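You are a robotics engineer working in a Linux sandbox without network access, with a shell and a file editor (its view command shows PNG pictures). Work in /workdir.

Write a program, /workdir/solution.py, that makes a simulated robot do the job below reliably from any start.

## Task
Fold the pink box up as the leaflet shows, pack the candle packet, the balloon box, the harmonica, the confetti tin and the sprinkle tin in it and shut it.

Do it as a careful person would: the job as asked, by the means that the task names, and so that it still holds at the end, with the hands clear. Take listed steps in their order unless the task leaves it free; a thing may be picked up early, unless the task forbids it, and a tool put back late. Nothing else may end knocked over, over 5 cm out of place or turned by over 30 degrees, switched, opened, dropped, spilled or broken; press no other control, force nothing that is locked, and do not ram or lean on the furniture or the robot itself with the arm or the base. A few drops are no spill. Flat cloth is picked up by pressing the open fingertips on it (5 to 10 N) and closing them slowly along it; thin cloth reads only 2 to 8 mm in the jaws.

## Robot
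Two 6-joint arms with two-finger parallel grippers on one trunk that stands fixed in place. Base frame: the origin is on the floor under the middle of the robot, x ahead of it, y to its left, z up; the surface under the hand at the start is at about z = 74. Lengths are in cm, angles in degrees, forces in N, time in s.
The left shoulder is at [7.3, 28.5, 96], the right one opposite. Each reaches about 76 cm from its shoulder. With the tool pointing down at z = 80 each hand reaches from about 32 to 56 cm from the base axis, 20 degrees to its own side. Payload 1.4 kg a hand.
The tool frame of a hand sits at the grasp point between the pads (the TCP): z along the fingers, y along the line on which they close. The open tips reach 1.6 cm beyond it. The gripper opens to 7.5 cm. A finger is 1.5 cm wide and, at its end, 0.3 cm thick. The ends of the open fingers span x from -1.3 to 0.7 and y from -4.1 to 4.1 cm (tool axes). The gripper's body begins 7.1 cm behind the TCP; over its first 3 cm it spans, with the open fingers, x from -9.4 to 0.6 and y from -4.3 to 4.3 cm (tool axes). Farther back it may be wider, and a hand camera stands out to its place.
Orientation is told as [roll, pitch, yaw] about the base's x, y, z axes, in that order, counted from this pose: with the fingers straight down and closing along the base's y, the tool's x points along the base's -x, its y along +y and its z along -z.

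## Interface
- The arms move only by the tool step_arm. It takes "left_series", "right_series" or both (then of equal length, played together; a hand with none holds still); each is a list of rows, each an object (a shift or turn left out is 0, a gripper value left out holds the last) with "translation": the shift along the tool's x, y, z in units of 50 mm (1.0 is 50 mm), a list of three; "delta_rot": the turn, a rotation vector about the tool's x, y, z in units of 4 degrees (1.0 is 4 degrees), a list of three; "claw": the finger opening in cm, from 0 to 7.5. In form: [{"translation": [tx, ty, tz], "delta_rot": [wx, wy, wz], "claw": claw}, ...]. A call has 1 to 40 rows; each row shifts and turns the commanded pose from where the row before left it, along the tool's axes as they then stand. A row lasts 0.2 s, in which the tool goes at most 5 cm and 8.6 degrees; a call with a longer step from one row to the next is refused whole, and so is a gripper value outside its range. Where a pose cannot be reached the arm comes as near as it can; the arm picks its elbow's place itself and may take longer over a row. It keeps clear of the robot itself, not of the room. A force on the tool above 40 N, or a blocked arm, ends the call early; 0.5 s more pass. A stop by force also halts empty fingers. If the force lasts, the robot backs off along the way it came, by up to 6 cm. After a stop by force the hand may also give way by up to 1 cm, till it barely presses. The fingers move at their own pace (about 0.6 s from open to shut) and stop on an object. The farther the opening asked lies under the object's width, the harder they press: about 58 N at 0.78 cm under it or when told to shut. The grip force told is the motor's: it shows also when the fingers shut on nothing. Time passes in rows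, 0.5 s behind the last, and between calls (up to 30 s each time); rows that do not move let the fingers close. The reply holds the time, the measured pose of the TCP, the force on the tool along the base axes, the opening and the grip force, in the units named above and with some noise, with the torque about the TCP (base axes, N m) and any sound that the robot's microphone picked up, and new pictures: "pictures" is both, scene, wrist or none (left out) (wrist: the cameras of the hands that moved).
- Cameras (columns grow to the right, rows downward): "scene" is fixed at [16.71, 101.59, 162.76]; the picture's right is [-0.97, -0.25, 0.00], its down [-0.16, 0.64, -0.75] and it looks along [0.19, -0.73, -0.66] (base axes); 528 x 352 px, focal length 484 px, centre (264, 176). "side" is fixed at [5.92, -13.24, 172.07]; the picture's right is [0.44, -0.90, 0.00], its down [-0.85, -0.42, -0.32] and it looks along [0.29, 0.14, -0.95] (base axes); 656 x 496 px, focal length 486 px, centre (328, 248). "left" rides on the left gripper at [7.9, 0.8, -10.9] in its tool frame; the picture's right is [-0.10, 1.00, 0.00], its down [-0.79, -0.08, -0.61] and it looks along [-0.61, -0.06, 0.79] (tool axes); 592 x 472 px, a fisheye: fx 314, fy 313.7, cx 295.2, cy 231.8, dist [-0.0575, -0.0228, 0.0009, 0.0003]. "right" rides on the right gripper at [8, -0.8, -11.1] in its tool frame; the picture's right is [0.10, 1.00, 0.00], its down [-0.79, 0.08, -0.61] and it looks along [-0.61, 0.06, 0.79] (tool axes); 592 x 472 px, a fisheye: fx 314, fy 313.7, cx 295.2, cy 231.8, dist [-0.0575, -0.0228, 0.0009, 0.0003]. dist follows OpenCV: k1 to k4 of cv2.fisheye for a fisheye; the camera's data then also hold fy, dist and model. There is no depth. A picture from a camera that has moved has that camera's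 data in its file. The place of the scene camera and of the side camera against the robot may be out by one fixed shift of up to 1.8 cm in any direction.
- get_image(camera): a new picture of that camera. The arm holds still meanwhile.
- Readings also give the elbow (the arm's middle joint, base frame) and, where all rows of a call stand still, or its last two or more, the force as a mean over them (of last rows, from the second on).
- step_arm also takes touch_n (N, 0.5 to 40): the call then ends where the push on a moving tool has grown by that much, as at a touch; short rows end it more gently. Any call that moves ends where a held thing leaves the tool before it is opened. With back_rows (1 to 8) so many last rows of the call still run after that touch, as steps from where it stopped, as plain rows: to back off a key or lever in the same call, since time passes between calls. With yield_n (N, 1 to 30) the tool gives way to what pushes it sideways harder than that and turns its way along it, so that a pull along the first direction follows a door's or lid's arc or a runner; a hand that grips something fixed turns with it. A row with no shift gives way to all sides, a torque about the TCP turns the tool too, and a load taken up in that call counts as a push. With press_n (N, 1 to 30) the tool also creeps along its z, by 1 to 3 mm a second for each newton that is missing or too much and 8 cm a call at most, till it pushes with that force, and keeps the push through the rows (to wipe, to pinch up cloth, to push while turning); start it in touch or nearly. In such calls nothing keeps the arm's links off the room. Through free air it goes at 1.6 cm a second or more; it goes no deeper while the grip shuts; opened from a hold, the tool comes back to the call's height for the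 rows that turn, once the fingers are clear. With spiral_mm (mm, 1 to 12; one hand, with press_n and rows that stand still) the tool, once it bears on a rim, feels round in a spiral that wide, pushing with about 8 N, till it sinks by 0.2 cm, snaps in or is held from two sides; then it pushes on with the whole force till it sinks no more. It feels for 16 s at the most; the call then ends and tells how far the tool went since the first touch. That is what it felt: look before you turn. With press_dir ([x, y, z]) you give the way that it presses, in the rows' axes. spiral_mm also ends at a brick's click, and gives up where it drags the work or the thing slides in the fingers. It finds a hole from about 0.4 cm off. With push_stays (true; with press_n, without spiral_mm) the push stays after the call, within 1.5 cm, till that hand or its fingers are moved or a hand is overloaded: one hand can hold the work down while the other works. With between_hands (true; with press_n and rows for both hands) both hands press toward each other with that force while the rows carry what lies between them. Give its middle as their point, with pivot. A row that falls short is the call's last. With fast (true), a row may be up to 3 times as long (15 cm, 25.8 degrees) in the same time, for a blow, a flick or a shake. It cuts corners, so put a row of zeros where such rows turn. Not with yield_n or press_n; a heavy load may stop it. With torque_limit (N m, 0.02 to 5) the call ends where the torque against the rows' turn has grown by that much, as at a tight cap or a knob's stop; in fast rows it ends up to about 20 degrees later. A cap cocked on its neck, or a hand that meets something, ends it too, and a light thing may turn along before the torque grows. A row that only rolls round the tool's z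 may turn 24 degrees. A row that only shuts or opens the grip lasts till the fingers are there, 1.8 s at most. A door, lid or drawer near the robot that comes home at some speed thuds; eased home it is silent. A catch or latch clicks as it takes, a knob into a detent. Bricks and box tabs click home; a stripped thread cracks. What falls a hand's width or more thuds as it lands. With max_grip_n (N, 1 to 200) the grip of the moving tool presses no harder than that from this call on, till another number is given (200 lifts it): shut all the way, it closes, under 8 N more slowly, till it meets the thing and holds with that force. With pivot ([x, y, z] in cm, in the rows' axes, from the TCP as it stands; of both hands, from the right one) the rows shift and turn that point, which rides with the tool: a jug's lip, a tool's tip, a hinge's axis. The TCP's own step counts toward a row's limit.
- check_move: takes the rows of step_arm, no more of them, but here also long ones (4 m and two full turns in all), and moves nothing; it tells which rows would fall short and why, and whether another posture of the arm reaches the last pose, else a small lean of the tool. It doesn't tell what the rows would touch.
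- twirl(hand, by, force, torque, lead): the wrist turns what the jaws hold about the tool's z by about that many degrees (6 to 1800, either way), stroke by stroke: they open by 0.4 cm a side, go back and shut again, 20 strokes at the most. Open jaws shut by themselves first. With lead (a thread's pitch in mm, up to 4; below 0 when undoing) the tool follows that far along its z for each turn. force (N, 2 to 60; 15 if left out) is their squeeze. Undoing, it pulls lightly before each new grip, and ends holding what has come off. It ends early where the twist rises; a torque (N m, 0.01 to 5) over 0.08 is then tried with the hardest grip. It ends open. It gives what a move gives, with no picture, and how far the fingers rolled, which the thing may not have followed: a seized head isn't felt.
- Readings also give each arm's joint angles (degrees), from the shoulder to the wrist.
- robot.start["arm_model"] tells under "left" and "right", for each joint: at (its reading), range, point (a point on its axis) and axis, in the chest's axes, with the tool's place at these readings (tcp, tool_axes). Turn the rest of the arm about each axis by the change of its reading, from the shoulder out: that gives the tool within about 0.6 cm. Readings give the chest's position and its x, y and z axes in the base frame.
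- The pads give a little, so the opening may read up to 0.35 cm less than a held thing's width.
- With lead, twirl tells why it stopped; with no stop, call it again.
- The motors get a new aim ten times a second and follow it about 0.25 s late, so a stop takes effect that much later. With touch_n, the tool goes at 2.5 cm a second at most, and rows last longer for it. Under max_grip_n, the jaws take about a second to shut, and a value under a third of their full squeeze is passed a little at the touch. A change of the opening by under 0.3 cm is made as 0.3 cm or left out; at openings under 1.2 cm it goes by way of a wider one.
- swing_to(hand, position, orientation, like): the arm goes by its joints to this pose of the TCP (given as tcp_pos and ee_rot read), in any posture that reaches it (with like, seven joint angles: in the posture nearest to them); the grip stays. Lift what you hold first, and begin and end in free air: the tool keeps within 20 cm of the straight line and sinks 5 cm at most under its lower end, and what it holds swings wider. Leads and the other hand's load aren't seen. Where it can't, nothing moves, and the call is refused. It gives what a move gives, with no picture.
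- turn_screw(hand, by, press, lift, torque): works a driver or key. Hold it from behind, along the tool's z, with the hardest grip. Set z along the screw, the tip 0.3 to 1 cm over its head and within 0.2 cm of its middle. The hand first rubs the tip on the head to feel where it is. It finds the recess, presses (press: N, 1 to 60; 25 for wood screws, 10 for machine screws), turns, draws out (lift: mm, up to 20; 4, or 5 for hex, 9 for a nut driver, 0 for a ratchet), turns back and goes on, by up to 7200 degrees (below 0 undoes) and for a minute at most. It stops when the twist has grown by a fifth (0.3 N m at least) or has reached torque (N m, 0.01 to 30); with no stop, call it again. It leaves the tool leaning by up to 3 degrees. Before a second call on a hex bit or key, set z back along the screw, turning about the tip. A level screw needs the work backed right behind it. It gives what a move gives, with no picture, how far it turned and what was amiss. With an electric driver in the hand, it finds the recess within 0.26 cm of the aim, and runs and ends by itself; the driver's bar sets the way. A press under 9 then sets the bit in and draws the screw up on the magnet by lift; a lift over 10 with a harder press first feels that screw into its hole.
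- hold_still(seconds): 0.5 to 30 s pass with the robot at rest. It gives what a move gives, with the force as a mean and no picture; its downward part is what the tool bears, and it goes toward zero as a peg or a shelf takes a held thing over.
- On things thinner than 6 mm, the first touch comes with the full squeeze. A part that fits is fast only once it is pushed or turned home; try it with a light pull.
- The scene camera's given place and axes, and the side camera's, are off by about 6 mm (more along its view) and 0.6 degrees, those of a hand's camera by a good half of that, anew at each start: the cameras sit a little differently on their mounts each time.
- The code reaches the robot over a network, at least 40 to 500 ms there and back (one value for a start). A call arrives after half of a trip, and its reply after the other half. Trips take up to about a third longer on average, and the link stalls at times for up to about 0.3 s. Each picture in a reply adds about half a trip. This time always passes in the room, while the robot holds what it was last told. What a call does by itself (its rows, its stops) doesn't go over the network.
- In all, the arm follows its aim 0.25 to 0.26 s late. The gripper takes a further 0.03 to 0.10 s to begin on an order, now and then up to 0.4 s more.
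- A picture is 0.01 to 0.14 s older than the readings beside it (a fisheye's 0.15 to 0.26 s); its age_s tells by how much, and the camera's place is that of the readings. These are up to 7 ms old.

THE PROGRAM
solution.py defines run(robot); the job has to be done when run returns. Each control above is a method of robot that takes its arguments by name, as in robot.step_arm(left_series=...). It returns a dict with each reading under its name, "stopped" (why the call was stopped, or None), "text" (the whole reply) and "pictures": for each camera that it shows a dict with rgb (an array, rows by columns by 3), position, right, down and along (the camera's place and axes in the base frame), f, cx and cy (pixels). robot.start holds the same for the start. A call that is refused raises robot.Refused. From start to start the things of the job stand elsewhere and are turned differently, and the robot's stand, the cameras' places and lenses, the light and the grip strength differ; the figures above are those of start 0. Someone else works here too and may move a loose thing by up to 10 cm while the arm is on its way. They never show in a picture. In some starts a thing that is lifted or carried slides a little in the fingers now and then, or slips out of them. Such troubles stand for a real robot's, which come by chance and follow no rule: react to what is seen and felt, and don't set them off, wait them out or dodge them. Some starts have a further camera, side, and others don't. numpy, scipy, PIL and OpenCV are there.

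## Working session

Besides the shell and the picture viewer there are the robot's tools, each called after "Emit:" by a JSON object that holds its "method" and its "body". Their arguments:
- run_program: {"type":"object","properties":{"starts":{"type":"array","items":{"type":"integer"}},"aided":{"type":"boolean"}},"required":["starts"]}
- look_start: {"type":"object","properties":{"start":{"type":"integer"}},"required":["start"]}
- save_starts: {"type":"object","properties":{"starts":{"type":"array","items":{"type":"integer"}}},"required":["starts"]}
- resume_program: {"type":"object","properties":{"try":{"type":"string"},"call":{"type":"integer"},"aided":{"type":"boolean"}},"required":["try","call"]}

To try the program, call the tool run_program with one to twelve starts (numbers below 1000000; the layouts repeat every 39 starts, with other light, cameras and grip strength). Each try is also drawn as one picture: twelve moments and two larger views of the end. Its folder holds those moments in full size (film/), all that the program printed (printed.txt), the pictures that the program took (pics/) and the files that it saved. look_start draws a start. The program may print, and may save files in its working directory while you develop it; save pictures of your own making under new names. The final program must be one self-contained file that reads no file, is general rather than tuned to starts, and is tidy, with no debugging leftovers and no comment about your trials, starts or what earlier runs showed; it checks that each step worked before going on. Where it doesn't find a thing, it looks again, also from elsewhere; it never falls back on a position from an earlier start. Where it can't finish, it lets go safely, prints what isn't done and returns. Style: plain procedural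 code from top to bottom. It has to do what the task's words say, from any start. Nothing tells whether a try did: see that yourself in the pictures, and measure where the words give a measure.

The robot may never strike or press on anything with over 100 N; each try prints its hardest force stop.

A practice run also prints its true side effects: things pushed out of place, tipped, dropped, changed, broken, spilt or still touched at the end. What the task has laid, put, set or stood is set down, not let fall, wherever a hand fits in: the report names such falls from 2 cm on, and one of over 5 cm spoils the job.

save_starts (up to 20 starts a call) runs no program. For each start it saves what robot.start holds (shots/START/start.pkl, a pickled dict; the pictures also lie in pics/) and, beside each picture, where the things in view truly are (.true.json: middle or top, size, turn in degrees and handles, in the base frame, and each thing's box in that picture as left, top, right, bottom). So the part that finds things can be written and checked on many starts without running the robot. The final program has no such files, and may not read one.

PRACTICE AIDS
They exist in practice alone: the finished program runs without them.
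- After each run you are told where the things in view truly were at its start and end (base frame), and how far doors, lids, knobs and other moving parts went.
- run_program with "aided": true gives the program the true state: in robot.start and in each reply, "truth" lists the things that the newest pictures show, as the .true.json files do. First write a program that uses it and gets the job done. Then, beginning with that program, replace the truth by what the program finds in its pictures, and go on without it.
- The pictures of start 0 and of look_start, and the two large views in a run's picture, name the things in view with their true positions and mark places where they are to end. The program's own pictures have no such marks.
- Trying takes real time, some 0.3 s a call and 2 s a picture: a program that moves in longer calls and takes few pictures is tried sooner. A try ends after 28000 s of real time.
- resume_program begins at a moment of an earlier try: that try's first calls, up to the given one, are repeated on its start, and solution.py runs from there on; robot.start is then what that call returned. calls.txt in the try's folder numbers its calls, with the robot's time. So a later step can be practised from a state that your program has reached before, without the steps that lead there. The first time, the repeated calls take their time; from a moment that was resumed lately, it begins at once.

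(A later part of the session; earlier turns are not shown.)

```bash
cd /workdir && cat src/1_arm.py
```

```text
"""Folds the pink mailer box from its flat blank, packs five party things into it and shuts it.

Lengths are in cm, angles in degrees, forces in N; poses are 4 x 4 matrices.
The box's frame lies under the middle of its floor, with x along the front wall and y toward the lid.
"""
import cv2
import numpy as np
from scipy.ndimage import map_coordinates
from scipy.optimize import least_squares
from scipy.spatial.transform import Rotation

HANDS = ('left', 'right')
SIGN = {'left': -1, 'right': 1}
TABLE = 74.0

robot = None
arm = {hand: {} for hand in HANDS}      # calibration, aim and queued rows of each arm
world = {'angles': {}, 'shots': []}     # the latest reply and all that has been seen


class Trouble(Exception):
    """A move or a look went wrong; the step may be tried again."""


class Unfinished(Exception):
    """A step could not be done."""


# ---------------------------------------------------------------- geometry

def sin(a):
    return np.sin(np.radians(a))


def cos(a):
    return np.cos(np.radians(a))


def atan(y, x):
    return np.degrees(np.arctan2(y, x))


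def rx(a):
    return np.array([[1, 0, 0], [0, cos(a), -sin(a)], [0, sin(a), cos(a)]])


def ry(a):
    return np.array([[cos(a), 0, sin(a)], [0, 1, 0], [-sin(a), 0, cos(a)]])


def rz(a):
    return np.array([[cos(a), -sin(a), 0], [sin(a), cos(a), 0], [0, 0, 1]])


def turn(vector):
    return Rotation.from_rotvec(np.radians(vector)).as_matrix()


def rotvec(R):
    return np.degrees(Rotation.from_matrix(R).as_rotvec())


def frame(R=np.eye(3), p=(0, 0, 0)):
    T = np.eye(4)
    T[:3, :3], T[:3, 3] = R, p
    return T


def inv(T):
    return frame(T[:3, :3].T, -T[:3, :3].T @ T[:3, 3])


def put(T, points):
    return np.asarray(points, float) @ T[:3, :3].T + T[:3, 3]


def shift(T, by):
    return frame(T[:3, :3], T[:3, 3] + by)


def at(R, place, point=(0, 0, 1.6)):
    """The pose with axes R that has its own point (the fingertips) at a place."""
    return frame(R, np.asarray(place, float) - R @ np.asarray(point, float))


def gap(A, B):
    return np.linalg.norm(A[:3, 3] - B[:3, 3]), np.linalg.norm(rotvec(A[:3, :3].T @ B[:3, :3]))


def blend(A, B, s, about=(0, 0, 1.6)):
    R = A[:3, :3] @ turn(s * rotvec(A[:3, :3].T @ B[:3, :3]))
    return at(R, (1 - s) * put(A, about) + s * put(B, about), about)


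def yaw_of(T):
    return atan(T[1, 0], T[0, 0])


# ---------------------------------------------------------------- the arms

DOWN = np.diag([-1., 1., -1.])
FLANGE = np.array([[0, 0, 1.], [0, 1, 0], [-1, 0, 0]])
LIMITS = np.array([[-148, 173], [-88, 118], [2, 175], [-88, 88], [2, 178], [-118, 118.]])
STIFFNESS = np.radians([80, 80, 80, 10, 10, 10.])       # N m per degree
PLAY = np.array([.25, .75, .45, .38, .4, .4])           # how far friction lets a joint trail
BACKLASH = np.array([-.15, -.05, 0, 0, -.05, -.05])
MOST_SAG = 12.5

# Forearm, wrist and hand as balls (x, y, z, radius); the last two are the fingers.
BALLS = [np.array([(x, 0, 5 + x / 24, 4.) for x in np.linspace(2, 24.5, 7)]),
         np.array([(7.4, 0, 5, 4.3), (3.5, 0, 3, 3.8), (7.4, 0, 0, 4.2)]),
         np.array([(-4.4, 0, -13, 3.5), (-4.4, 0, -10, 3.5),
                   *[(x, y, -8.5, 2.2) for x in (-7.5, -4.4, -1.3) for y in (-3, 3)],
                   (8, 0, -11.5, 2.5), (4, 0, -12, 1.5), (-2, 0, -4.5, 2.5), (-.7, 0, -1.5, 1.3)])]
RADII = np.concatenate([b[:, 3] for b in BALLS])


def other(hand):
    return HANDS[hand == 'left']


def shoulder(hand):
    return np.array([6., -30. * SIGN[hand], 96.])


def bearing(hand, place):
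    return atan(place[1] - shoulder(hand)[1], place[0] - shoulder(hand)[0])


def links(hand, q):
    """Frames of forearm, wrist and tool, and a point on and the axis of each joint."""
    g = SIGN[hand]
    A = rz(g * q[0])
    B = A @ ry(q[1])
    C = B @ ry(q[2] - 90)
    D = C @ ry(q[3])
    E = D @ rz(-g * (q[4] - 90))
    F = E @ rx(g * q[5])
    p2 = shoulder(hand) + A @ [2, 0, 0]
    p3 = p2 + B @ [0, 0, 26.4]
    p4 = p3 + C @ [24.5, 0, 6.]
    p5 = p4 + D @ [7.4, 0, 0]
    frames = [frame(C, p3), frame(D, p4), frame(F @ FLANGE, p5 + F @ [16.63, 0, -4.4])]
    axes = np.array([[0, 0, g], A[:, 1], A[:, 1], A[:, 1], -g * D[:, 2], g * E[:, 0]])
    return frames, np.array([shoulder(hand), p2, p3, p4, p5, p5]), axes


def pose_of(hand, q):
    return links(hand, q)[0][2]


def joints_of(hand, T):
    """Joint angles for a tool pose, or None where it is too far."""
    g = SIGN[hand]
    F = T[:3, :3] @ FLANGE.T
    wrist = T[:3, 3] - F @ [16.63, 0, -4.4] - shoulder(hand)
    swing = atan(wrist[1], wrist[0])
    G = rz(-swing) @ F
    side = np.degrees(np.arcsin(np.clip(G[1, 0], -1, 1)))
    pitch = (atan(-G[2, 0], G[0, 0]) + 100) % 360 - 100
    X = (ry(pitch) @ rz(side)).T @ G
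    u = np.hypot(wrist[0], wrist[1]) - 2 - 7.4 * cos(pitch)
    v = wrist[2] + 7.4 * sin(pitch)
    upper, fore = 26.4, np.hypot(24.5, 6)
    c = (u * u + v * v - upper ** 2 - fore ** 2) / (2 * upper * fore)
    if abs(c) > 1:
        return None
    elbow = np.degrees(np.arccos(c))
    q2 = atan(u, v) - atan(fore * sin(elbow), upper + fore * c)
    q3 = elbow + atan(6, 24.5)
    return np.array([g * swing, q2, q3, pitch - q2 - q3 + 90, 90 - g * side, g * atan(X[2, 1], X[1, 1])])


def margin(q):
    return -99 if q is None else float(np.min(np.minimum(q - LIMITS[:, 0], LIMITS[:, 1] - q)))


def balls(hand, q):
    return np.concatenate([put(T, b[:, :3]) for T, b in zip(links(hand, q)[0], BALLS)])


def clearance(hand, q):
    """Room between an arm and the other one."""
    A, B = balls(hand, q), balls(other(hand), joints_of(other(hand), arm[other(hand)]['aim']))
    return float((np.linalg.norm(A[:, None] - B[None], axis=2) - RADII[:, None] - RADII).min())


def trunk_room(hand, q):
    return (balls(hand, q)[7:, 0] - RADII[7:]).min() - 17


def ease(hand, T):
    """How comfortably a hand takes a pose: below 0 it cannot, from 15 on it is at ease."""
    q = joints_of(hand, T)
    if q is None:
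        return -99
    table_room = (balls(hand, q)[:-2, 2] - RADII[:-2]).min() - TABLE - .3
    return min(15, margin(q), q[2] - 25, 3 * clearance(hand, q), 6 * trunk_room(hand, q), 10 * table_room)


def choose(hand, poses, leans=(0, 15, 30, 38, -15, -30)):
    """The flip and lean of the hand at which all of poses(flip, lean) are easiest."""
    ways = [(flip, lean) for flip in (1, -1) for lean in leans]
    return max(ways, key=lambda way: min(ease(hand, T) for T in poses(*way)) - abs(way[1]) / 10)


def tool(heading, lean=0, tilt=0, spin=0):
    return rz(heading) @ ry(-lean) @ rx(tilt) @ rz(spin) @ DOWN


def read_joints(hand):
    now = world['now']
    roll, pitch, yaw = now[hand + '_ee_rot']
    q = joints_of(hand, frame(rz(yaw) @ ry(pitch) @ rx(roll) @ DOWN, now[hand + '_tcp_pos']))
    coarse = np.delete(np.array(now[hand + '_joint angles'], float), 2)
    return q if q is not None and np.abs(q - coarse).max() < .5 else coarse


def true_joints(hand):
    return read_joints(hand) + arm[hand]['offset'] + BACKLASH * arm[hand]['way']


def where(hand):
    return pose_of(hand, true_joints(hand))


def opening(hand):
    return world['now'][hand + '_grip_width']


def friction(q):
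    return np.array([.25, .42 + .45 * max(0, sin(q[1])), .45, .38, .4, .4])


def sag(hand, q, force, point):
    """The joints' deflection while a point of the tool exerts a force."""
    frames, points, axes = links(hand, q)
    return (axes * np.cross(put(frames[2], point) - points, force)).sum(1) / 100 / STIFFNESS


# ---------------------------------------------------------------- moving

def row_between(A, B):
    D = inv(A) @ B
    return {'translation': (D[:3, 3] / 5).tolist(), 'delta_rot': (rotvec(D[:3, :3]) / 4).tolist()}


def rows_between(A, B, least=1):
    distance, angle = gap(A, B)
    count = max(least, int(max(distance / 4.9, angle / 8.4)) + 1)
    way = [blend(A, B, s, (0, 0, 0)) for s in np.linspace(0, 1, count + 1)]
    return [row_between(a, b) for a, b in zip(way, way[1:])]


def row_pose(row):
    return frame(turn(4 * np.array(row['delta_rot'])), 5 * np.array(row['translation']))


def still():
    return {'translation': [0., 0., 0.], 'delta_rot': [0., 0., 0.]}


def rest_here(hand):
    """Takes the place where the arm stands as its command."""
    arm[hand].update(command=pose_of(hand, read_joints(hand)), aim=where(hand), sag=np.zeros(6), lead=np.zeros(6), rows=[])


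def sync(hand):
    """Gives the arm a command that is known exactly."""
    q = read_joints(hand)
    T = pose_of(hand, q)
    rest_here(hand)
    try:
        world['now'] = robot.swing_to(hand=hand, position=T[:3, 3].tolist(), like=np.insert(q, 2, 0).tolist(),
                                      orientation=Rotation.from_matrix(T[:3, :3] @ DOWN).as_euler('xyz', degrees=True).tolist())
    except robot.Refused:
        pass


def go(hand, T=None, push=(0, 0, 0), point=(0, 0, 1.6), claw=None, step=3., rows=1, joint=False, more=0):
    """Queues rows that take a hand to T, where a point of it exerts the force push (None: the same as before).

    The joints are soft, so the command leads each one by its friction and by its sag under that force.
    In steps under 2 cm the fingers move along with the rows, else they start at once.
    """
    a = arm[hand]
    A = a['aim']
    T = A if T is None else T
    qa, qb = joints_of(hand, A), joints_of(hand, T)
    if margin(qb) < 0 or qa is None:
        raise Trouble(f'the {hand} hand cannot reach its aim')
    sag0, claw0, last = a['sag'], a['claw'], qa + a['sag']
    sag1 = more + (sag0 if push is None else sag(hand, qb, np.asarray(push, float), point))
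    sag1 = sag1 / max(1, np.abs(sag1).max() / MOST_SAG)

    def between(s):
        return pose_of(hand, qa + (qb - qa) * s) if joint else blend(A, T, s)

    fine = [between(s) for s in np.linspace(0, 1, 9)]
    longest = max(max(d / step, t / 5.5) for d, t in map(gap, fine, fine[1:]))
    count = max(rows, int(np.ceil(8 * longest)), int(np.ceil(np.abs(sag1 - sag0).max() / 2.5)))
    shares = [i / count for i in range(1, count + 1)]
    if step >= 2 and count >= 3:
        shares[-1:] = [1 - .4 / count, 1 - .1 / count, 1]
    for s in shares:
        q = joints_of(hand, between(s))
        if margin(q) < 0:
            raise Trouble(f'the {hand} hand cannot pass on its way')
        q = q + sag0 + (sag1 - sag0) * s
        a['lead'] = np.clip(a['lead'] + 6 * (q - last), -PLAY, PLAY)
        command = pose_of(hand, q - a['offset'] + a['lead'] / PLAY * (friction(q) - BACKLASH))
        a['rows'] += rows_between(a['command'], command)
        a['command'], last = command, q
        if claw is not None:
            a['rows'][-1]['claw'] = a['claw'] = float(np.clip(claw if step >= 2 else claw0 + (claw - claw0) * s, 0, 7.5))
    a.update(aim=T, sag=sag1, way=a['lead'] / PLAY)


def wait(hand, rows=1):
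    arm[hand]['rows'] += [still() for _ in range(rows)]


def rejoin(hand, done, left):
    """Rows that lead back into a series which ended early."""
    command = arm[hand]['command']
    for row in left[::-1]:
        command = command @ inv(row_pose(row))
    rows = rows_between(pose_of(hand, read_joints(hand)), command, 4)
    claws = [row['claw'] for row in done if 'claw' in row]
    if claws:
        rows[-1]['claw'] = claws[-1]
    return rows + left


def send(rest=1, **options):
    """Plays the queued rows of both hands."""
    queue = {hand: arm[hand]['rows'] for hand in HANDS if arm[hand]['rows']}
    for hand in HANDS:
        arm[hand]['rows'] = []
    for _ in range(12):
        if not queue:
            return
        count = max(map(len, queue.values())) + rest
        queue = {hand: rows + [still()] * (count - len(rows)) for hand, rows in queue.items()}
        try:
            world['now'] = robot.step_arm(**{hand + '_series': rows[:40] for hand, rows in queue.items()}, **options)
        except robot.Refused as why:
            raise Trouble(f'a move was refused: {why}')
        world['heard'] += str(world['now'].get('heard') or '')
        why = world['now']['stopped'] or next((str(v) for k, v in world['now'].items() if 'out of reach' in k), None)
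        if not why:
            queue, rest = {hand: rows[40:] for hand, rows in queue.items() if count > 40}, 0
        elif 'left the tool' in why and not world.get('carrying'):
            done = int(why.split()[3])
            for hand in HANDS:
                if hand in queue or np.abs(arm[hand]['sag']).max() > .3:
                    queue[hand] = rejoin(hand, queue.get(hand, [])[:done], queue.get(hand, [])[done:])
                else:
                    rest_here(hand)
        else:
            raise Trouble(why)
    raise Trouble('a move kept ending early')


def settle(hand):
    """Corrects each joint by its reading till the free fingertips are where they were sent."""
    send()
    a = arm[hand]
    for _ in range(3):
        if np.linalg.norm(put(where(hand), [0, 0, 1.6]) - put(a['aim'], [0, 0, 1.6])) < .15:
            return
        q, error, command = read_joints(hand), lack(hand), joints_of(hand, a['command'])
        if command is None:
            return
        large = np.abs(error) > [.08, .12, .12, .25, .25, .3]
        way = np.where(large, np.sign(error), a['way'])
        better = np.where((command - q) * error > 0, command + error, q + error + way * friction(q))
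        T = pose_of(hand, np.where(large, better, command))
        a.update(rows=rows_between(a['command'], T), command=T, way=way, lead=way * PLAY)
        send()


def lack(hand):
    return joints_of(hand, arm[hand]['aim']) - true_joints(hand)


def above(hand, T, rise):
    """T raised, leaning outward as far as the reach needs."""
    heading, place = bearing(hand, T[:3, 3]), put(T, [0, 0, 1.6]) + [0, 0, rise]
    for lean in range(0, 60, 3):
        U = at(rz(heading) @ ry(-lean) @ rz(-heading) @ T[:3, :3], place)
        q = joints_of(hand, U)
        if margin(q) > 3 and q[2] > 35:
            return U
    return shift(T, [0, 0, rise])


def lift_off(hand, rise=8):
    """Unloads a hand and raises it."""
    go(hand, step=1, rows=2)
    go(hand, above(hand, arm[hand]['aim'], rise))


def route(hand, T, claw=None):
    """Goes to T by the joints, bending the way round the other arm if need be."""
    qa, qb = joints_of(hand, arm[hand]['aim']), joints_of(hand, T)
    if qa is None or margin(qb) < 0:
        raise Trouble(f'the {hand} hand cannot reach its aim')
    ways = []
    for aside_by in (0, 5, 10, 15):
        for outward in (0, 7, 14):
            bulge = np.array([-aside_by, outward, -1.3 * outward, .3 * outward, 0, 0])
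            way = [qa + (qb - qa) * s + bulge * min(1, 3 * s, 3 - 3 * s) for s in np.linspace(0, 1, 10)]
            room = min(min(2.5, clearance(hand, q), trunk_room(hand, q), margin(q), q[2] - 20) for q in way[1:-1])
            ways.append((room - (aside_by + outward) / 100, way[3::3] if bulge.any() else way[-1:]))
    for q in max(ways, key=lambda way: way[0])[1]:
        go(hand, pose_of(hand, q), claw=claw, joint=True)


def hover(hand, T, claw=None, height=6.):
    """Brings a hand over the pose T, passing high enough over the box."""
    A = arm[hand]['aim']
    card = card_points()
    for level in np.arange(max(TABLE + 9, T[2, 3] + height), TABLE + 26, 3.):
        start, end = above(hand, A, level - A[2, 3]) if level > A[2, 3] + .5 else A, above(hand, T, level - T[2, 3])
        qa, qb = joints_of(hand, start), joints_of(hand, end)
        if qa is None or qb is None or min(room_over(card, hand, qa + (qb - qa) * s) for s in np.linspace(.1, .9, 9)) > .5:
            break
    if start is not A:
        go(hand, start)
    route(hand, end, claw)
    if level > T[2, 3] + height + 3:
        go(hand, above(hand, T, height))
    send()


def room_over(points, hand, q):
    """Room between a hand, its open fingers included, and some points."""
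    tips = put(pose_of(hand, q), [(0, y, z) for y in (-4, 0, 4) for z in (.6, -2)])
    centres, radii = np.r_[balls(hand, q)[7:], tips], np.r_[RADII[7:], np.ones(6)]
    return float((np.linalg.norm(centres[:, None] - points[None], axis=2) - radii[:, None]).min())


def aside(hand):
    """Takes a hand out of the other one's way."""
    place = np.array([32, -38 * SIGN[hand], TABLE + 18])
    hover(hand, frame(tool(bearing(hand, place)), place), height=0)


def recover():
    """Lets go and raises both hands after a move that went wrong."""
    world['carrying'] = False
    for hand in HANDS:
        rest_here(hand)
    for hand in HANDS:
        try:
            if arm[hand]['aim'][2, 3] < TABLE + 12:
                go(hand, claw=min(7.5, opening(hand) + 1.5))
                wait(hand, 2)
                go(hand, above(hand, arm[hand]['aim'], 8), step=1.5)
                send(max_grip_n=200)
        except Trouble:
            rest_here(hand)
        sync(hand)


def insist(what, done, action, tries=4):
    """Repeats an action till a look shows that it has worked."""
    for attempt in range(tries + 1):
        try:
            if done():
                return
            if attempt < tries:
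                action()
        except Trouble as why:
            print(f'{what}: {why}')
            recover()
    raise Unfinished(what)
```

```bash
cd /workdir && cat src/2_model.py src/3_see.py
```

```text
# ---------------------------------------------------------------- the box

THICK = .26
WALL = 3.92


def mirrored(half):
    return half + [(-x, y) for x, y in half[::-1]]


# Each panel of the flat blank: the panel it hangs on, a point and the direction of its crease, its outline.
PANELS = {
    'base': (None, (0, 0), (1, 0), mirrored([(9.65, -6.65), (9.65, 6.65)])),
    'front': ('base', (0, -6.65), (-1, 0), mirrored([(9.75, -6.65), (9.75, -10.57)])),
    'top': ('front', (0, -10.57), (-1, 0), mirrored([(9.35, -10.57), (9.35, -11.24)])),
    'inner': ('top', (0, -11.24), (-1, 0),
              mirrored([(9.3, -11.24), (9.1, -14.95), (7.1, -14.95), (6.9, -15.28), (3.8, -15.28), (3.6, -14.95)])),
    'back': ('base', (0, 6.65), (1, 0), mirrored([(9.55, 6.65), (9.55, 10.57)])),
    'lid': ('back', (0, 10.57), (1, 0), mirrored([(9.1, 10.57), (9.1, 22.89)])),
    'flap': ('lid', (0, 22.89), (1, 0), mirrored([(8.45, 22.89), (7.35, 25.9)]))}
for sx, end in ((-1, 'L'), (1, 'R')):
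    for name, parent, point, axis, outline in (
            ('side', 'base', (sx * 9.65, 0), (0, -sx), [(9.65, -6.33), (13.55, -6.33), (13.55, 6.33), (9.65, 6.33)]),
            ('front ear', 'side' + end, (sx * 11.6, -6.33), (-1, 0),
             [(9.95, -6.33), (9.95, -11.25), (12.4, -11.25), (13.35, -9.4), (13.35, -6.33)]),
            ('back ear', 'side' + end, (sx * 11.6, 6.33), (1, 0), [(9.9, 6.33), (13.3, 6.33), (13.3, 8.9), (12.3, 10.85), (9.9, 10.85)]),
            ('wing', 'lid', (sx * 9.22, 17.5), (0, -sx), [(9.1, 11.1), (10.2, 11.7), (11.3, 13.), (12.1, 14.7), (12.1, 21.05), (9.1, 22.2)])):
        PANELS[name + end] = (parent, point, axis, [(sx * x, y) for x, y in outline])


def angle(name):
    """How far a crease is folded; the hood is the wall top and the inner wall taken as one panel."""
    if name == 'hood':
        _, y, z = polar(.67, angle('top')) + polar(3.71, angle('top') + angle('inner'))
        return atan(z, y)
    return world['angles'].get(name, 0.)


def folded(angles):
    """For each panel the pose that takes it from the flat blank to its place, in the box's frame."""
    poses = {'base': np.eye(4)}
    for name, (parent, point, axis, _) in list(PANELS.items())[1:]:
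        pivot = (*point, THICK / 2)
        poses[name] = poses[parent] @ at(turn(np.array([*axis, 0]) * angles.get(name, 0.)), pivot, pivot)
    return poses


def crease(name, along=0.):
    """Frame of a crease: x along it, y out along the unfolded panel, z toward the inside."""
    parent, point, axis, _ = PANELS['top' if name == 'hood' else name]
    axes = np.c_[[*axis, 0.], [-axis[1], axis[0], 0], [0, 0, 1]]
    return world['box'] @ folded(world['angles'])[parent] @ frame(axes, [*point, THICK / 2]) @ frame(p=[along, 0, 0])


def polar(radius, degrees, off=0.):
    """A point of a crease's cross-section; off is its distance from the outer face of a panel at that angle."""
    return np.array([0, radius * cos(degrees) + off * sin(degrees), radius * sin(degrees) - off * cos(degrees)])


def outline_points(outline, spacing):
    """Points round an outline, anticlockwise, and its direction at each."""
    corners = np.array(outline)
    if cv2.contourArea(corners.astype(np.float32), oriented=True) < 0:
        corners = corners[::-1]
    points, directions = [], []
    for a, b in zip(corners, np.roll(corners, -1, 0)):
        length = np.linalg.norm(b - a)
        count = max(1, int(length / spacing))
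        points += [a + (b - a) * (i + .5) / count for i in range(count)]
        directions += [(b - a) / length] * count
    return np.array(points), np.array(directions)


def at_height(points, z):
    return np.c_[points, np.full(len(points), z)]


def card_points(box=None):
    """Points all over the box as it now stands."""
    points = []
    for name, T in folded(world['angles']).items():
        rim = outline_points(PANELS[name][3], 1.2)[0]
        shares = (1, .66, .33) if name == 'lid' else (1,)
        points += [put(T, at_height(rim.mean(0) + s * (rim - rim.mean(0)), THICK)) for s in shares]
    return put(world['box'] if box is None else box, np.concatenate(points))


# ---------------------------------------------------------------- seeing

SEEN_TIPS = np.array([[.62, -3.9, 1.55], [.62, 3.9, 1.55]])
RIMS = {name: outline_points(panel[3], .45) for name, panel in PANELS.items()}


def project(picture, camera, points):
    x, y, z = np.moveaxis(put(inv(camera), points), -1, 0)
    if picture.get('model') == 'fisheye':
        radius = np.hypot(x, y) + 1e-9
        t = np.minimum(np.arctan2(radius, z), 1.45)
        scale = t * np.polyval([*picture['dist'][::-1], 1], t * t) / radius
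    else:
        scale = 1 / np.maximum(z, 1e-3)
    return np.stack([picture['cx'] + picture['f'] * x * scale,
                     picture['cy'] + picture.get('fy', picture['f']) * y * scale], -1)


def camera_of(picture):
    u, _, v = np.linalg.svd(np.array([picture['right'], picture['down'], picture['along']], float).T)
    return frame(u @ v, picture['position'])


def eye(hand):
    return where(hand) @ arm[hand]['mount']


def take(camera):
    picture = robot.get_image(camera=camera)['pictures'][camera]
    smooth = cv2.GaussianBlur(picture['rgb'].astype(np.float32), (0, 0), .8)
    return {**picture, 'pink': smooth[..., 0] - smooth[..., 1]}


def silhouette(picture, camera, poses):
    mask = np.zeros(picture['rgb'].shape[:2], np.uint8)
    for name, (rim, _) in RIMS.items():
        for z in (0, THICK / 2, THICK):
            pixels = project(picture, camera, put(poses[name], at_height(rim, z)))
            cv2.fillPoly(mask, [np.round(pixels * 16).astype(np.int32)], 1, shift=4)
    return mask


def find_edges(picture, camera, angles, width):
    """Points of the model's silhouette, each with the pink edge found across it and the normal there."""
    poses = folded(angles)
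    mask, found = silhouette(picture, camera, poses), []
    for name, (rim, along) in RIMS.items():
        points, outward = at_height(rim, THICK), at_height(along[:, ::-1] * [1, -1], 0)
        viewer = put(inv(poses[name]), camera[:3, 3])
        points[(((viewer - points) * outward).sum(1) > 0) == (viewer[2] > 0), 2] = 0.
        pixels = project(picture, camera, put(poses[name], points))
        tangent = project(picture, camera, put(poses[name], points + .1 * at_height(along, 0))) - pixels
        normal = tangent[:, ::-1] * [1, -1] / (np.linalg.norm(tangent, axis=1)[:, None] + 1e-9)
        ahead, behind = (np.maximum(*[map_coordinates(mask, (pixels + side * d * normal).T[::-1], order=0, cval=1) for d in (3, 6)])
                         for side in (1, -1))
        normal[ahead > behind] *= -1
        steps = np.arange(-width - 4, width + 4.01, .5)
        across = pixels[:, None] + steps[None, :, None] * normal[:, None]
        value = map_coordinates(picture['pink'], [across[..., 1], across[..., 0]], order=1)
        drop = (value[:, :-4] - value[:, 4:])[:, 5:-5]
        i, k = np.arange(len(rim)), np.clip(drop.argmax(1), 1, drop.shape[1] - 2)
        bend = np.minimum(drop[i, k - 1] - 2 * drop[i, k] + drop[i, k + 1], -1e-3)
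        offset = steps[k + 7] + .5 * np.clip(.5 * (drop[i, k - 1] - drop[i, k + 1]) / bend, -1, 1)
        good = (ahead != behind) & (value[i, k + 1] > 15) & (value[i, k + 13] < -10)
        if good.any():
            found.append((name, points[good], (pixels + offset[:, None] * normal)[good], normal[good]))
    return found


def misfit(picture, camera, angles, found):
    poses = folded(angles)
    return np.concatenate([np.zeros(0)] + [((project(picture, camera, put(poses[name], points)) - pixels) * normal).sum(1)
                                           for name, points, pixels, normal in found])


def fit_camera(picture, camera, widths=(25, 20, 12, 6, 4, 3)):
    """The camera's pose in the box's frame that lays the model's silhouette on the picture."""
    def moved(x):
        return frame(turn(x[3:]) @ camera[:3, :3], camera[:3, 3] + x[:3])

    x, angles = np.zeros(6), world['angles']
    for width in widths:
        found = find_edges(picture, moved(x), angles, width)
        x = least_squares(lambda x: np.r_[misfit(picture, moved(x), angles, found), x / [1, 1, 1, 2, 2, 2]],
                          x, loss='soft_l1', f_scale=width / 6).x
    return moved(x), found, misfit(picture, moved(x), angles, found)


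def tip_pixels(picture, hand):
    """Where the tips of the open fingers show in their own camera."""
    bright, tips = cv2.GaussianBlur(picture['rgb'].astype(np.float32).max(2), (0, 0), .7), []
    for x, y in np.round(project(picture, arm[hand]['given mount'], SEEN_TIPS)).astype(int):
        patch = cv2.resize(bright[y - 24:y + 40, x - 32:x + 32], None, fx=4, fy=4, interpolation=cv2.INTER_CUBIC)
        dark = patch < (np.percentile(patch[200:], 15) + np.median(patch[:120])) / 2
        count, labels, stats, _ = cv2.connectedComponentsWithStats(dark.astype(np.uint8))
        if count < 2:
            return None
        v, u = np.nonzero(labels == 1 + stats[1:, 4].argmax())
        top = v < v.min() + 12
        tips.append([x - 32.5 + (u[top].mean() + .5) / 4, y - 24.5 + (v[top].mean() + .5) / 4])
    return np.array(tips)


def calibrate():
    """Fits the joints' offsets, the cameras' mounts and the places of the box to all survey pictures."""
    def unpack(x):
        arms = {hand: (part[:6], arm[hand]['given mount'] @ frame(turn(part[9:]), part[6:9]))
                for hand, part in zip(HANDS, x[:24].reshape(2, 12))}
        return arms, [T @ frame(rz(yaw), [dx, dy, 0]) for T, (dx, dy, yaw) in zip(world['places'], x[24:].reshape(-1, 3))]

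    def errors(x):
        arms, places = unpack(x)
        parts = [x[:24] / np.tile([2, 2, 2, 2, 2, 3, .3, .3, .3, .4, .4, .4], 2), x[24:] / 10]
        for hand, place, q, points, pixels, normal in world['shots']:
            camera = inv(places[place]) @ pose_of(hand, q + arms[hand][0]) @ arms[hand][1]
            parts.append(((project(arm[hand]['lens'], camera, points) - pixels) * normal).sum(1) / 6)
        for hand in HANDS:
            if arm[hand]['tips']:
                parts.append((project(arm[hand]['lens'], arms[hand][1], SEEN_TIPS) - np.median(arm[hand]['tips'], 0)).ravel() / .7)
        return np.concatenate(parts)

    arms, world['places'] = unpack(least_squares(errors, np.zeros(24 + 3 * len(world['places']))).x)
    world['box'] = world['places'][-1]
    for hand in HANDS:
        a = arm[hand]
        q = joints_of(hand, a['aim']) - a['offset']
        a['offset'], a['mount'] = arms[hand]
        a['aim'] = pose_of(hand, q + a['offset'])


VIEWS = [(2, 3, 14, 0, 0, 0), (0, 0, 9, 10, 25, 55), (3, 8, 10, 30, -25, -55),
         (0, -5, 8, 0, -25, 50), (2, 2, 9, 35, 20, -20), (-3, 3, 9, 5, 10, -65)]


def survey(hand, views=VIEWS):
    """Pictures the box from several postures and calibrates the arm on it."""
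    for x, y, z, lean, tilt, spin in views:
        place = put(world['box'], [x, y, z])
        out = (place - shoulder(hand)) * [1, 1, 0]
        place -= out * (1 - np.clip(np.linalg.norm(out), 28, 50) / np.linalg.norm(out))
        poses = [frame(tool(bearing(hand, place), more, tilt, spin), place) for more in range(lean, 60, 5)]
        pose = next((T for T in poses if ease(hand, T) > 6), None)
        if pose is None:
            continue
        route(hand, pose, 7.5)
        send(rest=2)
        picture = take(hand)
        tips = tip_pixels(picture, hand)
        if tips is not None:
            arm[hand]['tips'].append(tips)
        _, found, error = fit_camera(picture, inv(world['box']) @ eye(hand))
        if len(error) > 70 and np.sqrt(np.mean(error ** 2)) < 1.1:
            poses = folded(world['angles'])
            points = np.concatenate([put(poses[name], points) for name, points, _, _ in found])
            pixels, normal = (np.concatenate([edge[k] for edge in found]) for k in (2, 3))
            world['shots'].append((hand, len(world['places']) - 1, true_joints(hand) - arm[hand]['offset'],
                                   points[::2], pixels[::2], normal[::2]))
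            calibrate()
    aside(hand)


def begin():
    world.update(now=robot.start, heard='')
    for hand in HANDS:
        picture = robot.start['pictures'][hand]
        mount = inv(pose_of(hand, read_joints(hand))) @ camera_of(picture)
        arm[hand].update({'offset': np.zeros(6), 'way': np.zeros(6), 'claw': opening(hand), 'mount': mount, 'given mount': mount, 'tips': [],
                          'lens': {key: value for key, value in picture.items() if key != 'rgb'}})
    for hand in HANDS:
        sync(hand)
```

```bash
cd /workdir && cat src/4_fold.py
```

```text
# ---------------------------------------------------------------- folding with one hand

WIDTH = {'sideL': 3.9, 'sideR': 3.9, 'wingL': 2.88, 'wingR': 2.88, 'flap': 3., 'hood': 4.38}


def tip(flip, y=0.):
    return np.array([-.2, y * flip, 1.6])


def jaws(K, rise, place, flip, y=0., lean=0.):
    """Pose with the jaws across the crease K and a fingertip at a place of its cross-section.

    The hand stands at the angle rise over the unfolded panel and leans along the crease by lean;
    y picks the fingertip: half the opening, negative for the inner one.
    """
    return K @ at(rx(rise - 90) @ ry(lean) @ rz(90 - 90 * flip) @ DOWN, place, tip(flip, y))


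def corner(lean):
    """How much deeper than its middle the lower corner of a leaning fingertip lies."""
    return .85 * sin(abs(lean))


def come(hand, pose, claw, *panels, height=6.):
    """Hovers over pose(), which follows the box, looks, and comes down to it."""
    for _ in range(3):
        first = pose()
        hover(hand, first, claw, height)
        look(hand, *panels)
        if gap(first, pose())[0] < 2:
            break
    go(hand, shift(pose(), [0, 0, 1]))
    go(hand, pose(), step=.6)


def pin(K, flip, rise, claw, depth, z=.07, force=0., pull=0., step=.9, rows=1, grip=True):
    """Queues a pose of the left hand in which its inner fingertip presses the card at a depth behind the crease."""
    go('left', jaws(K, rise, [0, -depth, z], flip, -claw / 2), push=K[:3, :3] @ [0, -pull, -force], point=tip(flip, -claw / 2),
       claw=claw if grip else None, step=step, rows=rows)


def pin_force(name):
    """How hard to pin the card; near the shoulder the joints' friction adds much to the force that is read."""
    return np.interp(np.linalg.norm((crease(name)[:3, 3] - shoulder('left'))[:2]), (20, 34), (21, 26 if WIDTH[name] > 3.5 else 24))


def prise(name, flip, hard):
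    """Gets a flat panel's edge off the table: the jaws squeeze it toward the crease and roll."""
    K, claw, force = crease(name), WIDTH[name] + 1.7, pin_force(name)
    pin(K, flip, 86.5, claw, .9, z=1)
    settle('left')
    pin(K, flip, 86.5, claw, .9, step=.5)
    pin(K, flip, 86.5, claw, .9, force=force, step=.5, rows=6)
    send()
    pin(K, flip, 86.5, claw - .9, .6, force=force, step=2, grip=False)
    go('left', push=None, claw=0)
    send(rest=4, max_grip_n=16 if hard else 12)
    rise = 116 if hard or name == 'hood' else 106
    while rise > 100 and ease('left', jaws(K, rise, [0, -.6, 0], flip, -claw / 2)) < 0:
        rise -= 2
    pin(K, flip, rise, opening('left'), .6, force=force, step=.4, grip=False)
    arm['left']['claw'] = opening('left')
    pin(K, flip, rise, claw, .6, z=1.5, step=1)
    pin(K, flip, 90, 7.5, 2.4, z=2.5, step=2)
    send()
    go('left', rows=1)
    send(max_grip_n=200, rest=0)


def stroke(name, flip, peak):
    """Bends a raised panel further: the inner fingertip pins the card while the outer pad carries the edge round.

    The pad keeps the same spot on the edge all the way, since it would jam in sliding. Returns the angle aimed at.
    """
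    K, width, start = crease(name), WIDTH[name], angle(name)
    steep = start > 55 and peak > 115
    over = .9 if steep else width * sin(start)
    lead = .25 if 18 < start and not steep else 0
    depth = 5.2 if steep else min(6.8 - width * cos(start), 3.5 if width < 3.5 else 3.)
    force = pin_force(name)

    def touch(a):
        c = over - lead * min(1, (a - start) / 50)
        _, y, z = polar(width, a) + [0, depth - .3, -.27]
        rise = 90 + atan(z, y) - np.degrees(np.arcsin(min(c / np.hypot(y, z), 1)))
        if a < rise:
            return rise, np.sqrt(max(y * y + z * z - c * c, 0)) - .15
        _, y, z = polar(width - c, a) + [0, depth - .3, 0]
        return 90 + atan(z, y), np.hypot(y, z) - .15

    top = start
    while top < (peak if start > 18 else start + min(42, 28 + start)):
        rise, claw = touch(top + 1)
        if rise > 125 or ease('left', jaws(K, rise, [0, -depth, 0], flip, -claw / 2)) < 0:
            break
        top += 1
    wide = min(7.5, width * cos(start) + depth + .7 + steep)
    pin(K, flip, 88, wide, depth, z=1.5, step=2)
    pin(K, flip, 88, wide, depth, step=.5)
    pin(K, flip, 88, wide, depth, force=force, step=.5, rows=6)
    send()
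    if steep:
        pin(K, flip, touch(start)[0], wide, depth, force=force)
    else:
        pin(K, flip, 88, depth - .45 + width * cos(start), depth, force=force, pull=3, step=.5, rows=2)
    for a in np.linspace(start, top, max(3, int((top - start) / 15)) + 1)[1:]:
        load = np.interp(a, (75, 120), (force, 17)) if peak > 115 else force
        pin(K, flip, *touch(a), depth, force=load, pull=np.interp(a, (100, 160), (4, 0)))
    if top > 150:
        claw = touch(180)[1]
        for rise, z in ((90, .2), (87, .1), (86.5, .05)):
            go('left', jaws(K, rise, [0, -depth, z], flip, -claw / 2), push=[0, 0, -20], point=tip(flip), claw=claw, step=.9, rows=2)
    for a in np.arange(top, 95, -22)[1:]:
        pin(K, flip, *touch(a), depth, force=load)
    pin(K, flip, touch(min(top, 110))[0], 7.5, depth, force=load, rows=4)
    pin(K, flip, 90, 7.5, depth, z=1.5, step=1)
    pin(K, flip, 90, 7.5, depth, z=2.5, step=2)
    send()
    return top


def bending_ease(name, flip):
    upright, *tilted = (ease('left', jaws(crease(name), rise, [0, y, z], flip)) for rise, y, z in ((88, 1.4, 2.5), (106, -1, 0), (120, -1, 0)))
    return min(upright, tilted[0]) + max(tilted[1], 0) / 5


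def best_flip(name):
    return max((1, -1), key=lambda flip: bending_ease(name, flip))


def bend(name, peak, goal, place=None):
    """Bends a panel of the flat blank up, stroke by stroke, till it rests at the angle goal; the box is kept near place."""
    if place:
        bring(*place)
    flip = best_flip(name)

    def ready():
        return jaws(crease(name), 90, [0, -2.4, 2.5], flip, -3.75)

    def done():
        if gap(arm['left']['aim'], ready())[0] > 3.5:
            come('left', ready, 7.5, name, height=4)
            send()
        look('left', name)
        return angle(name) >= goal

    def action():
        if place and np.linalg.norm(world['box'][:2, 3] - place) > 4:
            bring(*place)
        elif angle(name) < 4:
            prise(name, flip, angle(name) >= 2.5)
        else:
            stroke(name, flip, peak)

    insist(f'folding the {name}', done, action, tries=14)
    lift_off('left', 5)


def carry(name, box):
    """Slides the box to another place, holding it by a raised side."""
    rise = min(90, angle(name) + 33)
    claw = min(5.6, 3.9 * sin(max(rise - angle(name), 0)) + 2.6)
    deep = .7 + claw * cos(rise) / sin(rise) / 1.5

    def grip(flip, off=0., out=deep, K=None):
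        return jaws(crease(name) if K is None else K, rise, polar(out, rise, off), flip)

    there = box @ inv(world['box']) @ crease(name)
    flip, _ = choose('left', lambda flip, _: [grip(flip), grip(flip, K=there)], (0,))
    come('left', lambda: grip(flip, claw / 2 - .9, 4.5), claw, name, height=3)
    go('left', grip(flip, claw / 2 - .9), step=1.2)
    go('left', grip(flip, .3), claw=1.6, step=.4)
    go('left', grip(flip), claw=0)
    wait('left', 2)
    send()
    if not .03 < opening('left') < 1:
        raise Trouble('the side is not between the fingers')
    world['box'] = box
    go('left', grip(flip), push=[0, 0, -1], step=1.5)
    go('left', grip(flip, claw / 2 - .9, deep + .2), claw=claw, step=1, rows=3)
    go('left', above('left', grip(flip, claw / 2 - .9, 5), 2.5))
    send()
    look('left', name)


def bring(x, y):
    """Puts the box square at a place unless it is there already."""
    box, name = frame(p=[x, y, TABLE]), 'sideL' if angle('sideL') > 25 else 'sideR'
    insist('moving the box', lambda: gap(box, world['box'])[0] < 2 and gap(box, world['box'])[1] < 6, lambda: carry(name, box))


def sweep_ear(end):
    """Swings a front ear in: one fingertip pins the floor near its corner and the other goes round it."""
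    sx, name = (-1 if end == 'L' else 1), 'front ear' + end

    def pose(heading, claw, flip, z=0.):
        out = np.array([sx * cos(heading), -sin(heading), 0])
        K = world['box'] @ frame(np.c_[np.cross(out, [0, 0, 1]), out, [0, 0, 1]], [sx * 7.45, -4.33, .2 + z])
        return jaws(K, 94, [0, 0, 0], flip, -claw / 2)

    flip, _ = choose('left', lambda flip, _: [pose(heading, 4, flip) for heading in (38, 100)], (0,))
    come('left', lambda: pose(38, 7.5, flip), 7.5, name, 'side' + end)
    go('left', push=[0, 0, -25], point=tip(flip, -3.75), step=.5, rows=3)
    send()
    for heading, claw in ((48, 6.), (65, 5.), (85, 3.5), (100, 2.), (100, .8)):
        go('left', pose(heading, claw, flip), push=[0, 0, -25], point=tip(flip, -claw / 2), claw=claw, step=.5)
    send()
    go('left', pose(100, 6, flip), push=[0, 0, -25], point=tip(flip, -3), claw=6, step=.9, rows=3)
    go('left', pose(100, 6, flip, 1), step=1)
    go('left', pose(100, 6, flip, 7))
    send()
    look('left', name, 'side' + end)


# ---------------------------------------------------------------- the front wall, with both hands

HOOD = ('front', 'top', 'inner')
CORNERS = ('sideL', 'sideR', 'front earL', 'front earR')
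FRONT_FLIP, FRONT_LEAN = -1, 30


def swing(hand, K, pose, point, goal, force, skew, stride=18):
    """Pushes a panel round its crease; pose(a) puts the finger on it at angle a, and the push grows while the panel lags."""
    def spoke(T):
        return put(inv(K) @ T, point)[1:]

    grid = np.arange(goal - 160, goal + 40, 5.)
    table = np.degrees(np.unwrap([np.arctan2(*spoke(pose(a))[::-1]) for a in grid]))

    def reached():
        return float(np.interp((atan(*spoke(where(hand))[::-1]) - table[20] + 180) % 360 - 180 + table[20], table, grid))

    now, push = reached(), force / 2
    for k in range(18):
        aim = min(goal, now + (stride if k else stride / 2))
        direction = polar(-push * np.tan(np.radians(skew(now))), np.interp((now + aim) / 2, grid, table), -push)
        go(hand, pose(aim), push=K[:3, :3] @ direction, point=point, step=.6, rows=4)
        send()
        now = reached()
        if now > goal - 4:
            break
        lag = 1.5 * np.radians(aim - now) * np.hypot(*spoke(where(hand)))
        push = float(np.clip(push + (0 if k else force / 2) + np.clip(lag, -.7, 1.3), 0, 14))
    return now


def anchor():
    """The left hand pins the back of the floor."""
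    def pose(flip, lean):
        return jaws(world['box'] @ frame(rz(180), [0, 4.5, THICK]), 118, [0, 0, .15], flip, 0, lean)

    way = choose('left', lambda flip, lean: [pose(flip, lean)], (20, 30))
    come('left', lambda: pose(*way), 0, *HOOD)
    go('left', push=[0, 0, -22], step=.5, rows=3)
    send()


def front_jaws(rise, y, z, claw, side=1):
    """Pose of the right hand with its outer (side 1) or inner fingertip at a place before the front crease."""
    return jaws(crease('front'), rise, np.r_[0, y, z] + polar(corner(FRONT_LEAN), rise), FRONT_FLIP, side * claw / 2, FRONT_LEAN)


def front_step(rise, y, z, pull=0., lift=0., claw=7.5, side=1, **options):
    go('right', front_jaws(rise, y, z, claw, side), push=crease('front')[:3, :3] @ [0, -pull, lift],
       point=tip(FRONT_FLIP, side * claw / 2), claw=claw, step=.6, **options)


def raise_front():
    """The right hand's outer finger lifts the front wall, then holds it upright while the inner one pins the floor."""
    come('right', lambda: front_jaws(58, 7.4, 1., 7.5), 7.5, *HOOD)
    K = crease('front')
    front_step(58, 5.6, .25)
    settle('right')
    front_step(58, 4.3, .15)
    front_step(58, 4.3, .15, pull=5)
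    send()
    swing('right', K, lambda a: front_jaws(58 + a / 4, *polar(4.2, a)[1:], 7.5), tip(FRONT_FLIP, 3.75), 82, 4.5, lambda a: 45 + a / 6)
    for a in (55, 28):
        front_step(58 + a / 4, *polar(4.3, a + 2)[1:])
    extra = np.zeros(6)
    for rise, y, z, pull, lift, claw in ((66, 4.2, .7, 0, 0, 7.5), (70, 2.3, .7, 0, 0, 7.5), (82, 1.9, 1.1, 3, 1.5, 7.5),
                                         (90, 1., 1.3, 5, 1, 6.4), (91, .05, 1., 6, 0, 5.4), (91, .05, .3, 6, 0, 5.4)):
        front_step(rise, y, z, pull, lift, claw, more=extra)
        send()
        extra = extra + .6 * lack('right')
    front_step(91, -5.35, .13, 6, -22, 5.4, -1, more=extra, rows=4)
    front_step(91, -5.35, .13, 0, -22, 5.4, -1, rows=2)
    send()


def stand_near_side():
    """Stands the near side upright, so that its ear snaps under the wall top."""
    def pose(y, z=2.):
        return jaws(crease('sideL', 3.5), 90, [0, y, z], 1, 0, 45)

    come('left', lambda: pose(1.8), 4.6, *HOOD, *CORNERS)
    settle('left')
    go('left', pose(-1.9), claw=3.6, step=.4, push=crease('sideL')[:3, :3] @ [0, -2, 0])
    wait('left', 2)
    go('left', pose(.6, 2.5), claw=4, step=.6)
    go('left', pose(1., 7))
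    send()


def stand_far_side():
    """Stands the far side upright likewise, with one fingertip on the floor."""
    def pose(claw, z=.13):
        return jaws(crease('sideR', -2.5), 92, [0, -4.2, z + corner(30)], -1, -claw / 2, -30)

    def press(claw, pull=0., **options):
        go('left', pose(claw), push=crease('sideR')[:3, :3] @ [0, -pull, -22], point=tip(-1, -claw / 2), claw=claw, **options)

    come('left', lambda: pose(7.5, 1), 7.5, *HOOD, *CORNERS)
    settle('left')
    go('left', pose(7.5), step=.5)
    press(7.5, step=.5, rows=4)
    press(4.3, 3, step=.4)
    send()
    press(7.5, 3, step=.8, rows=3)
    lift_off('left')
    send()


def roll_hood():
    """The left fingertip rolls the inner wall over the ears, till the right hand's inner finger can take it."""
    K = crease('front') @ frame(p=[-6, -.15, 4.1])

    def pose(a, rise=None, by=(0, 0, 0)):
        place = polar(np.interp(a, (130, 170), (3.3, 2.9)), a) + by
        return jaws(K, rise or np.interp(a, (130, 180, 265), (152, 145, 139)), place, -1, 0, -3)

    go('left', pose(110, 152, [0, -5, 4]), claw=0, joint=True)
    go('left', pose(118, 152, [0, 0, 1.3]), step=1.5)
    settle('left')
    go('left', pose(125, 152), step=.5)
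    send()
    return swing('left', K, pose, tip(-1), 255, 5, lambda a: max(10, 165 - a), stride=16)


def squeeze_front():
    """The right hand takes the inner wall over from the left one, closes it on the front wall and wipes it down."""
    go('left', push=None, more=-.45 * arm['left']['sag'], rows=3)
    send()
    for claw in (5.4, 3.2):
        front_step(90, .1, .7, claw=claw, rows=4)
        send()
    lift_off('left', 7)
    send()
    for claw in (2.4, 1.7, 1.2, .9):
        front_step(90, .1, .7, claw=claw, rows=2)
    send()
    go('right', claw=0)
    wait('right', 3)
    send(max_grip_n=10)
    for force in (14, 26):
        go('right', push=[0, 0, -force], rows=4)
    send()
    go('right', rows=3)
    go('right', claw=2.5)
    wait('right', 3)
    lift_off('right', 7)
    send(max_grip_n=200)


def press_home():
    """Presses the top of the front wall till the tabs click into their slots."""
    def pose(flip, z=0.):
        return jaws(crease('front') @ frame(rz(90), [0, -.45, WALL + .1]), 90, [0, 0, z], flip)

    flip, _ = choose('left', lambda flip, _: [pose(flip)], (0,))
    come('left', lambda: pose(flip, .6), 0, *HOOD)
    settle('left')
    go('left', pose(flip), step=.3)
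    for force in (10, 20, 30):
        go('left', push=[0, 0, -force], rows=4)
    send()
    lift_off('left')
    send()


def lock_front():
    anchor()
    raise_front()
    lift_off('left')
    stand_near_side()
    stand_far_side()
    look('left', *HOOD, *CORNERS)
    roll_hood()
    squeeze_front()
    aside('right')
    press_home()
    look('left', *HOOD, *CORNERS)


# ---------------------------------------------------------------- the back wall and the lid

def press_ridge(y=-.69, rise=60, force=20):
    """The right hand pins the box by the top of its front wall."""
    def pose(flip, lean, z=0.):
        return jaws(crease('front') @ frame(p=[0, y, WALL + .3]), rise, polar(corner(lean), rise) + [0, 0, z], flip, 0, lean)

    flip, lean = choose('right', lambda flip, lean: [pose(flip, lean)])
    come('right', lambda: pose(flip, lean, .5), 0)
    settle('right')
    go('right', pose(flip, lean), step=.3)
    go('right', push=[0, 0, -force], point=tip(flip), rows=4)
    send()


def press_floor():
    """The right hand pins the box by its floor. Returns the pose by which it leaves again."""
    def pose(flip, lean, out=0.):
        return jaws(world['box'] @ frame(rz(180), [0, -.5, THICK]), 63, polar(out + corner(lean), 63) + [0, 0, .15], flip, 0, lean)

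    flip, lean = choose('right', lambda flip, lean: [pose(flip, lean), pose(flip, lean, 7)])
    come('right', lambda: pose(flip, lean, 6), 0, height=1)
    go('right', pose(flip, lean, .8), step=1.5)
    go('right', pose(flip, lean), step=.4)
    go('right', push=[0, 0, -15], point=tip(flip), rows=4)
    send()
    return pose(flip, lean, 7)


def tuck_ear(end):
    """Folds a back ear flat against its side, so that it springs back no further than square."""
    sx, name = (-1 if end == 'L' else 1), 'back ear' + end
    start = angle(name) - 38

    def pose(a, flip, lean, z=2.3):
        return jaws(world['box'] @ frame(rz(90), [sx * (9.65 - 2.9 * sin(a)), 6.33 + 2.9 * cos(a), z]), 90, [0, 0, 0], flip, 0, lean)

    way = choose('left', lambda *way: [pose(start, *way, 9), pose(start, *way), pose(90, *way), pose(155, *way)], (0, 15, -15))
    come('left', lambda: pose(start, *way), 0, name)
    settle('left')
    axes = world['box'][:3, :3]
    for a in np.linspace(start, 150, 9)[1:]:
        go('left', pose(a, *way), step=1., push=axes @ [-sx * cos(a), -sin(a), 0])
    go('left', pose(157, *way), push=axes @ [sx * 2.5, 0, 0], rows=2)
    send()
    go('left', pose(140, *way), rows=2)
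    go('left', pose(140, *way, 8))
    send()
    look('left', name)


def lid_pose(total):
    """The lid's pose when it has turned by so much in all: the back wall stands up first."""
    back = min(total, 88)
    return world['box'] @ folded({'back': back, 'lid': total - back})['lid']


def lid_turn():
    return angle('back') + angle('lid')


def lift_lid():
    """Raises back wall and lid by a wing, far enough for a finger to get under them."""
    def pose(total, flip, z=1.1):
        return jaws(lid_pose(total) @ frame(rz(90), [-9.22, 17.5, 0]), 90, [0, 0, z], flip, 0, 35)

    flip, _ = choose('left', lambda flip, _: [pose(total, flip) for total in (0, 30, 56)], (0,))
    come('left', lambda: pose(lid_turn(), flip), 3, 'back', 'lid')
    settle('left')
    go('left', claw=0)
    wait('left', 4)
    send(max_grip_n=20)
    for total in np.linspace(lid_turn(), 56, 11)[1:]:
        go('left', pose(total, flip), step=1.5, push=lid_pose(total)[:3, 2] * 1.5)
    for total in (49, 42, 35):
        go('left', pose(total, flip), step=1.5)
    go('left', claw=3)
    wait('left', 2)
    go('left', pose(35, flip, 7))
    send(max_grip_n=200)
    look('left', 'back', 'lid')


def lid_finger(total, flip, lean, off=0.):
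    """Pose of the left hand with its fingertips on the outside of the lid, near the flap."""
    rise = np.interp(total, (30, 170), (55, 70))
    place = put(inv(world['box']) @ lid_pose(total), [0, 23, 0]) - polar(2.3, max(total, rise + 23), -.3 - off)
    return jaws(world['box'], rise, place, flip, 0, lean)


def push_lid(goal, last):
    """Puts a finger behind the lid and pushes it round to goal. Returns the flip and lean, which serve up to last."""
    way = choose('left', lambda *way: [lid_finger(total, *way) for total in (lid_turn(), goal, last)], (0, 15, -15, 30, -30))
    come('left', lambda: lid_finger(lid_turn(), *way, 2.5), 0, 'back', 'lid')
    go('left', lid_finger(lid_turn(), *way, 1), step=1.5)
    for total in np.linspace(lid_turn(), goal, int((goal - lid_turn()) / 10) + 2)[1:]:
        go('left', lid_finger(total, *way), push=lid_pose(total)[:3, 2] * 2, step=1.2)
    send()
    return way


def stand_lid():
    """Creases the back wall and the lid, and lets them spring back to where they rest."""
    way = push_lid(115, 115)
    for total in (110, 90, 70, 55):
        go('left', lid_finger(total, *way), step=1.5)
    go('left', lid_finger(55, *way, 3))
    lift_off('left')
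    send()
    look('left', 'back', 'lid')


def shut_lid():
    """The left hand shuts the lid while the right one pins the box and guides the flap in behind the front wall."""
    press_ridge(-1.25, 56, 14)
    way = push_lid(135, 180)
    for total, force in ((145, 2), (152, 3), (158, 4), (163, 5), (166, 6), (168, 8)):
        go('left', lid_finger(total, *way), push=[0, 0, -force], step=1.2, rows=2)
        send()
        look('left', 'back', 'lid')
    go('right', rows=3)
    go('right', shift(arm['right']['aim'], world['box'][:3, :3] @ [0, -2, 1.3]), step=.4)
    lift_off('right', 6)
    send()
    look('left', 'back', 'lid')
    for force in (7, 12):
        go('left', lid_finger(180, *way), push=[0, 0, -force], rows=3)
        send()
        look('left', 'back', 'lid')
    go('left', rows=4)
    for total in (170, 150, 120):
        go('left', lid_finger(total, *way), step=.7)
        send()
        look('left', 'back', 'lid')
```

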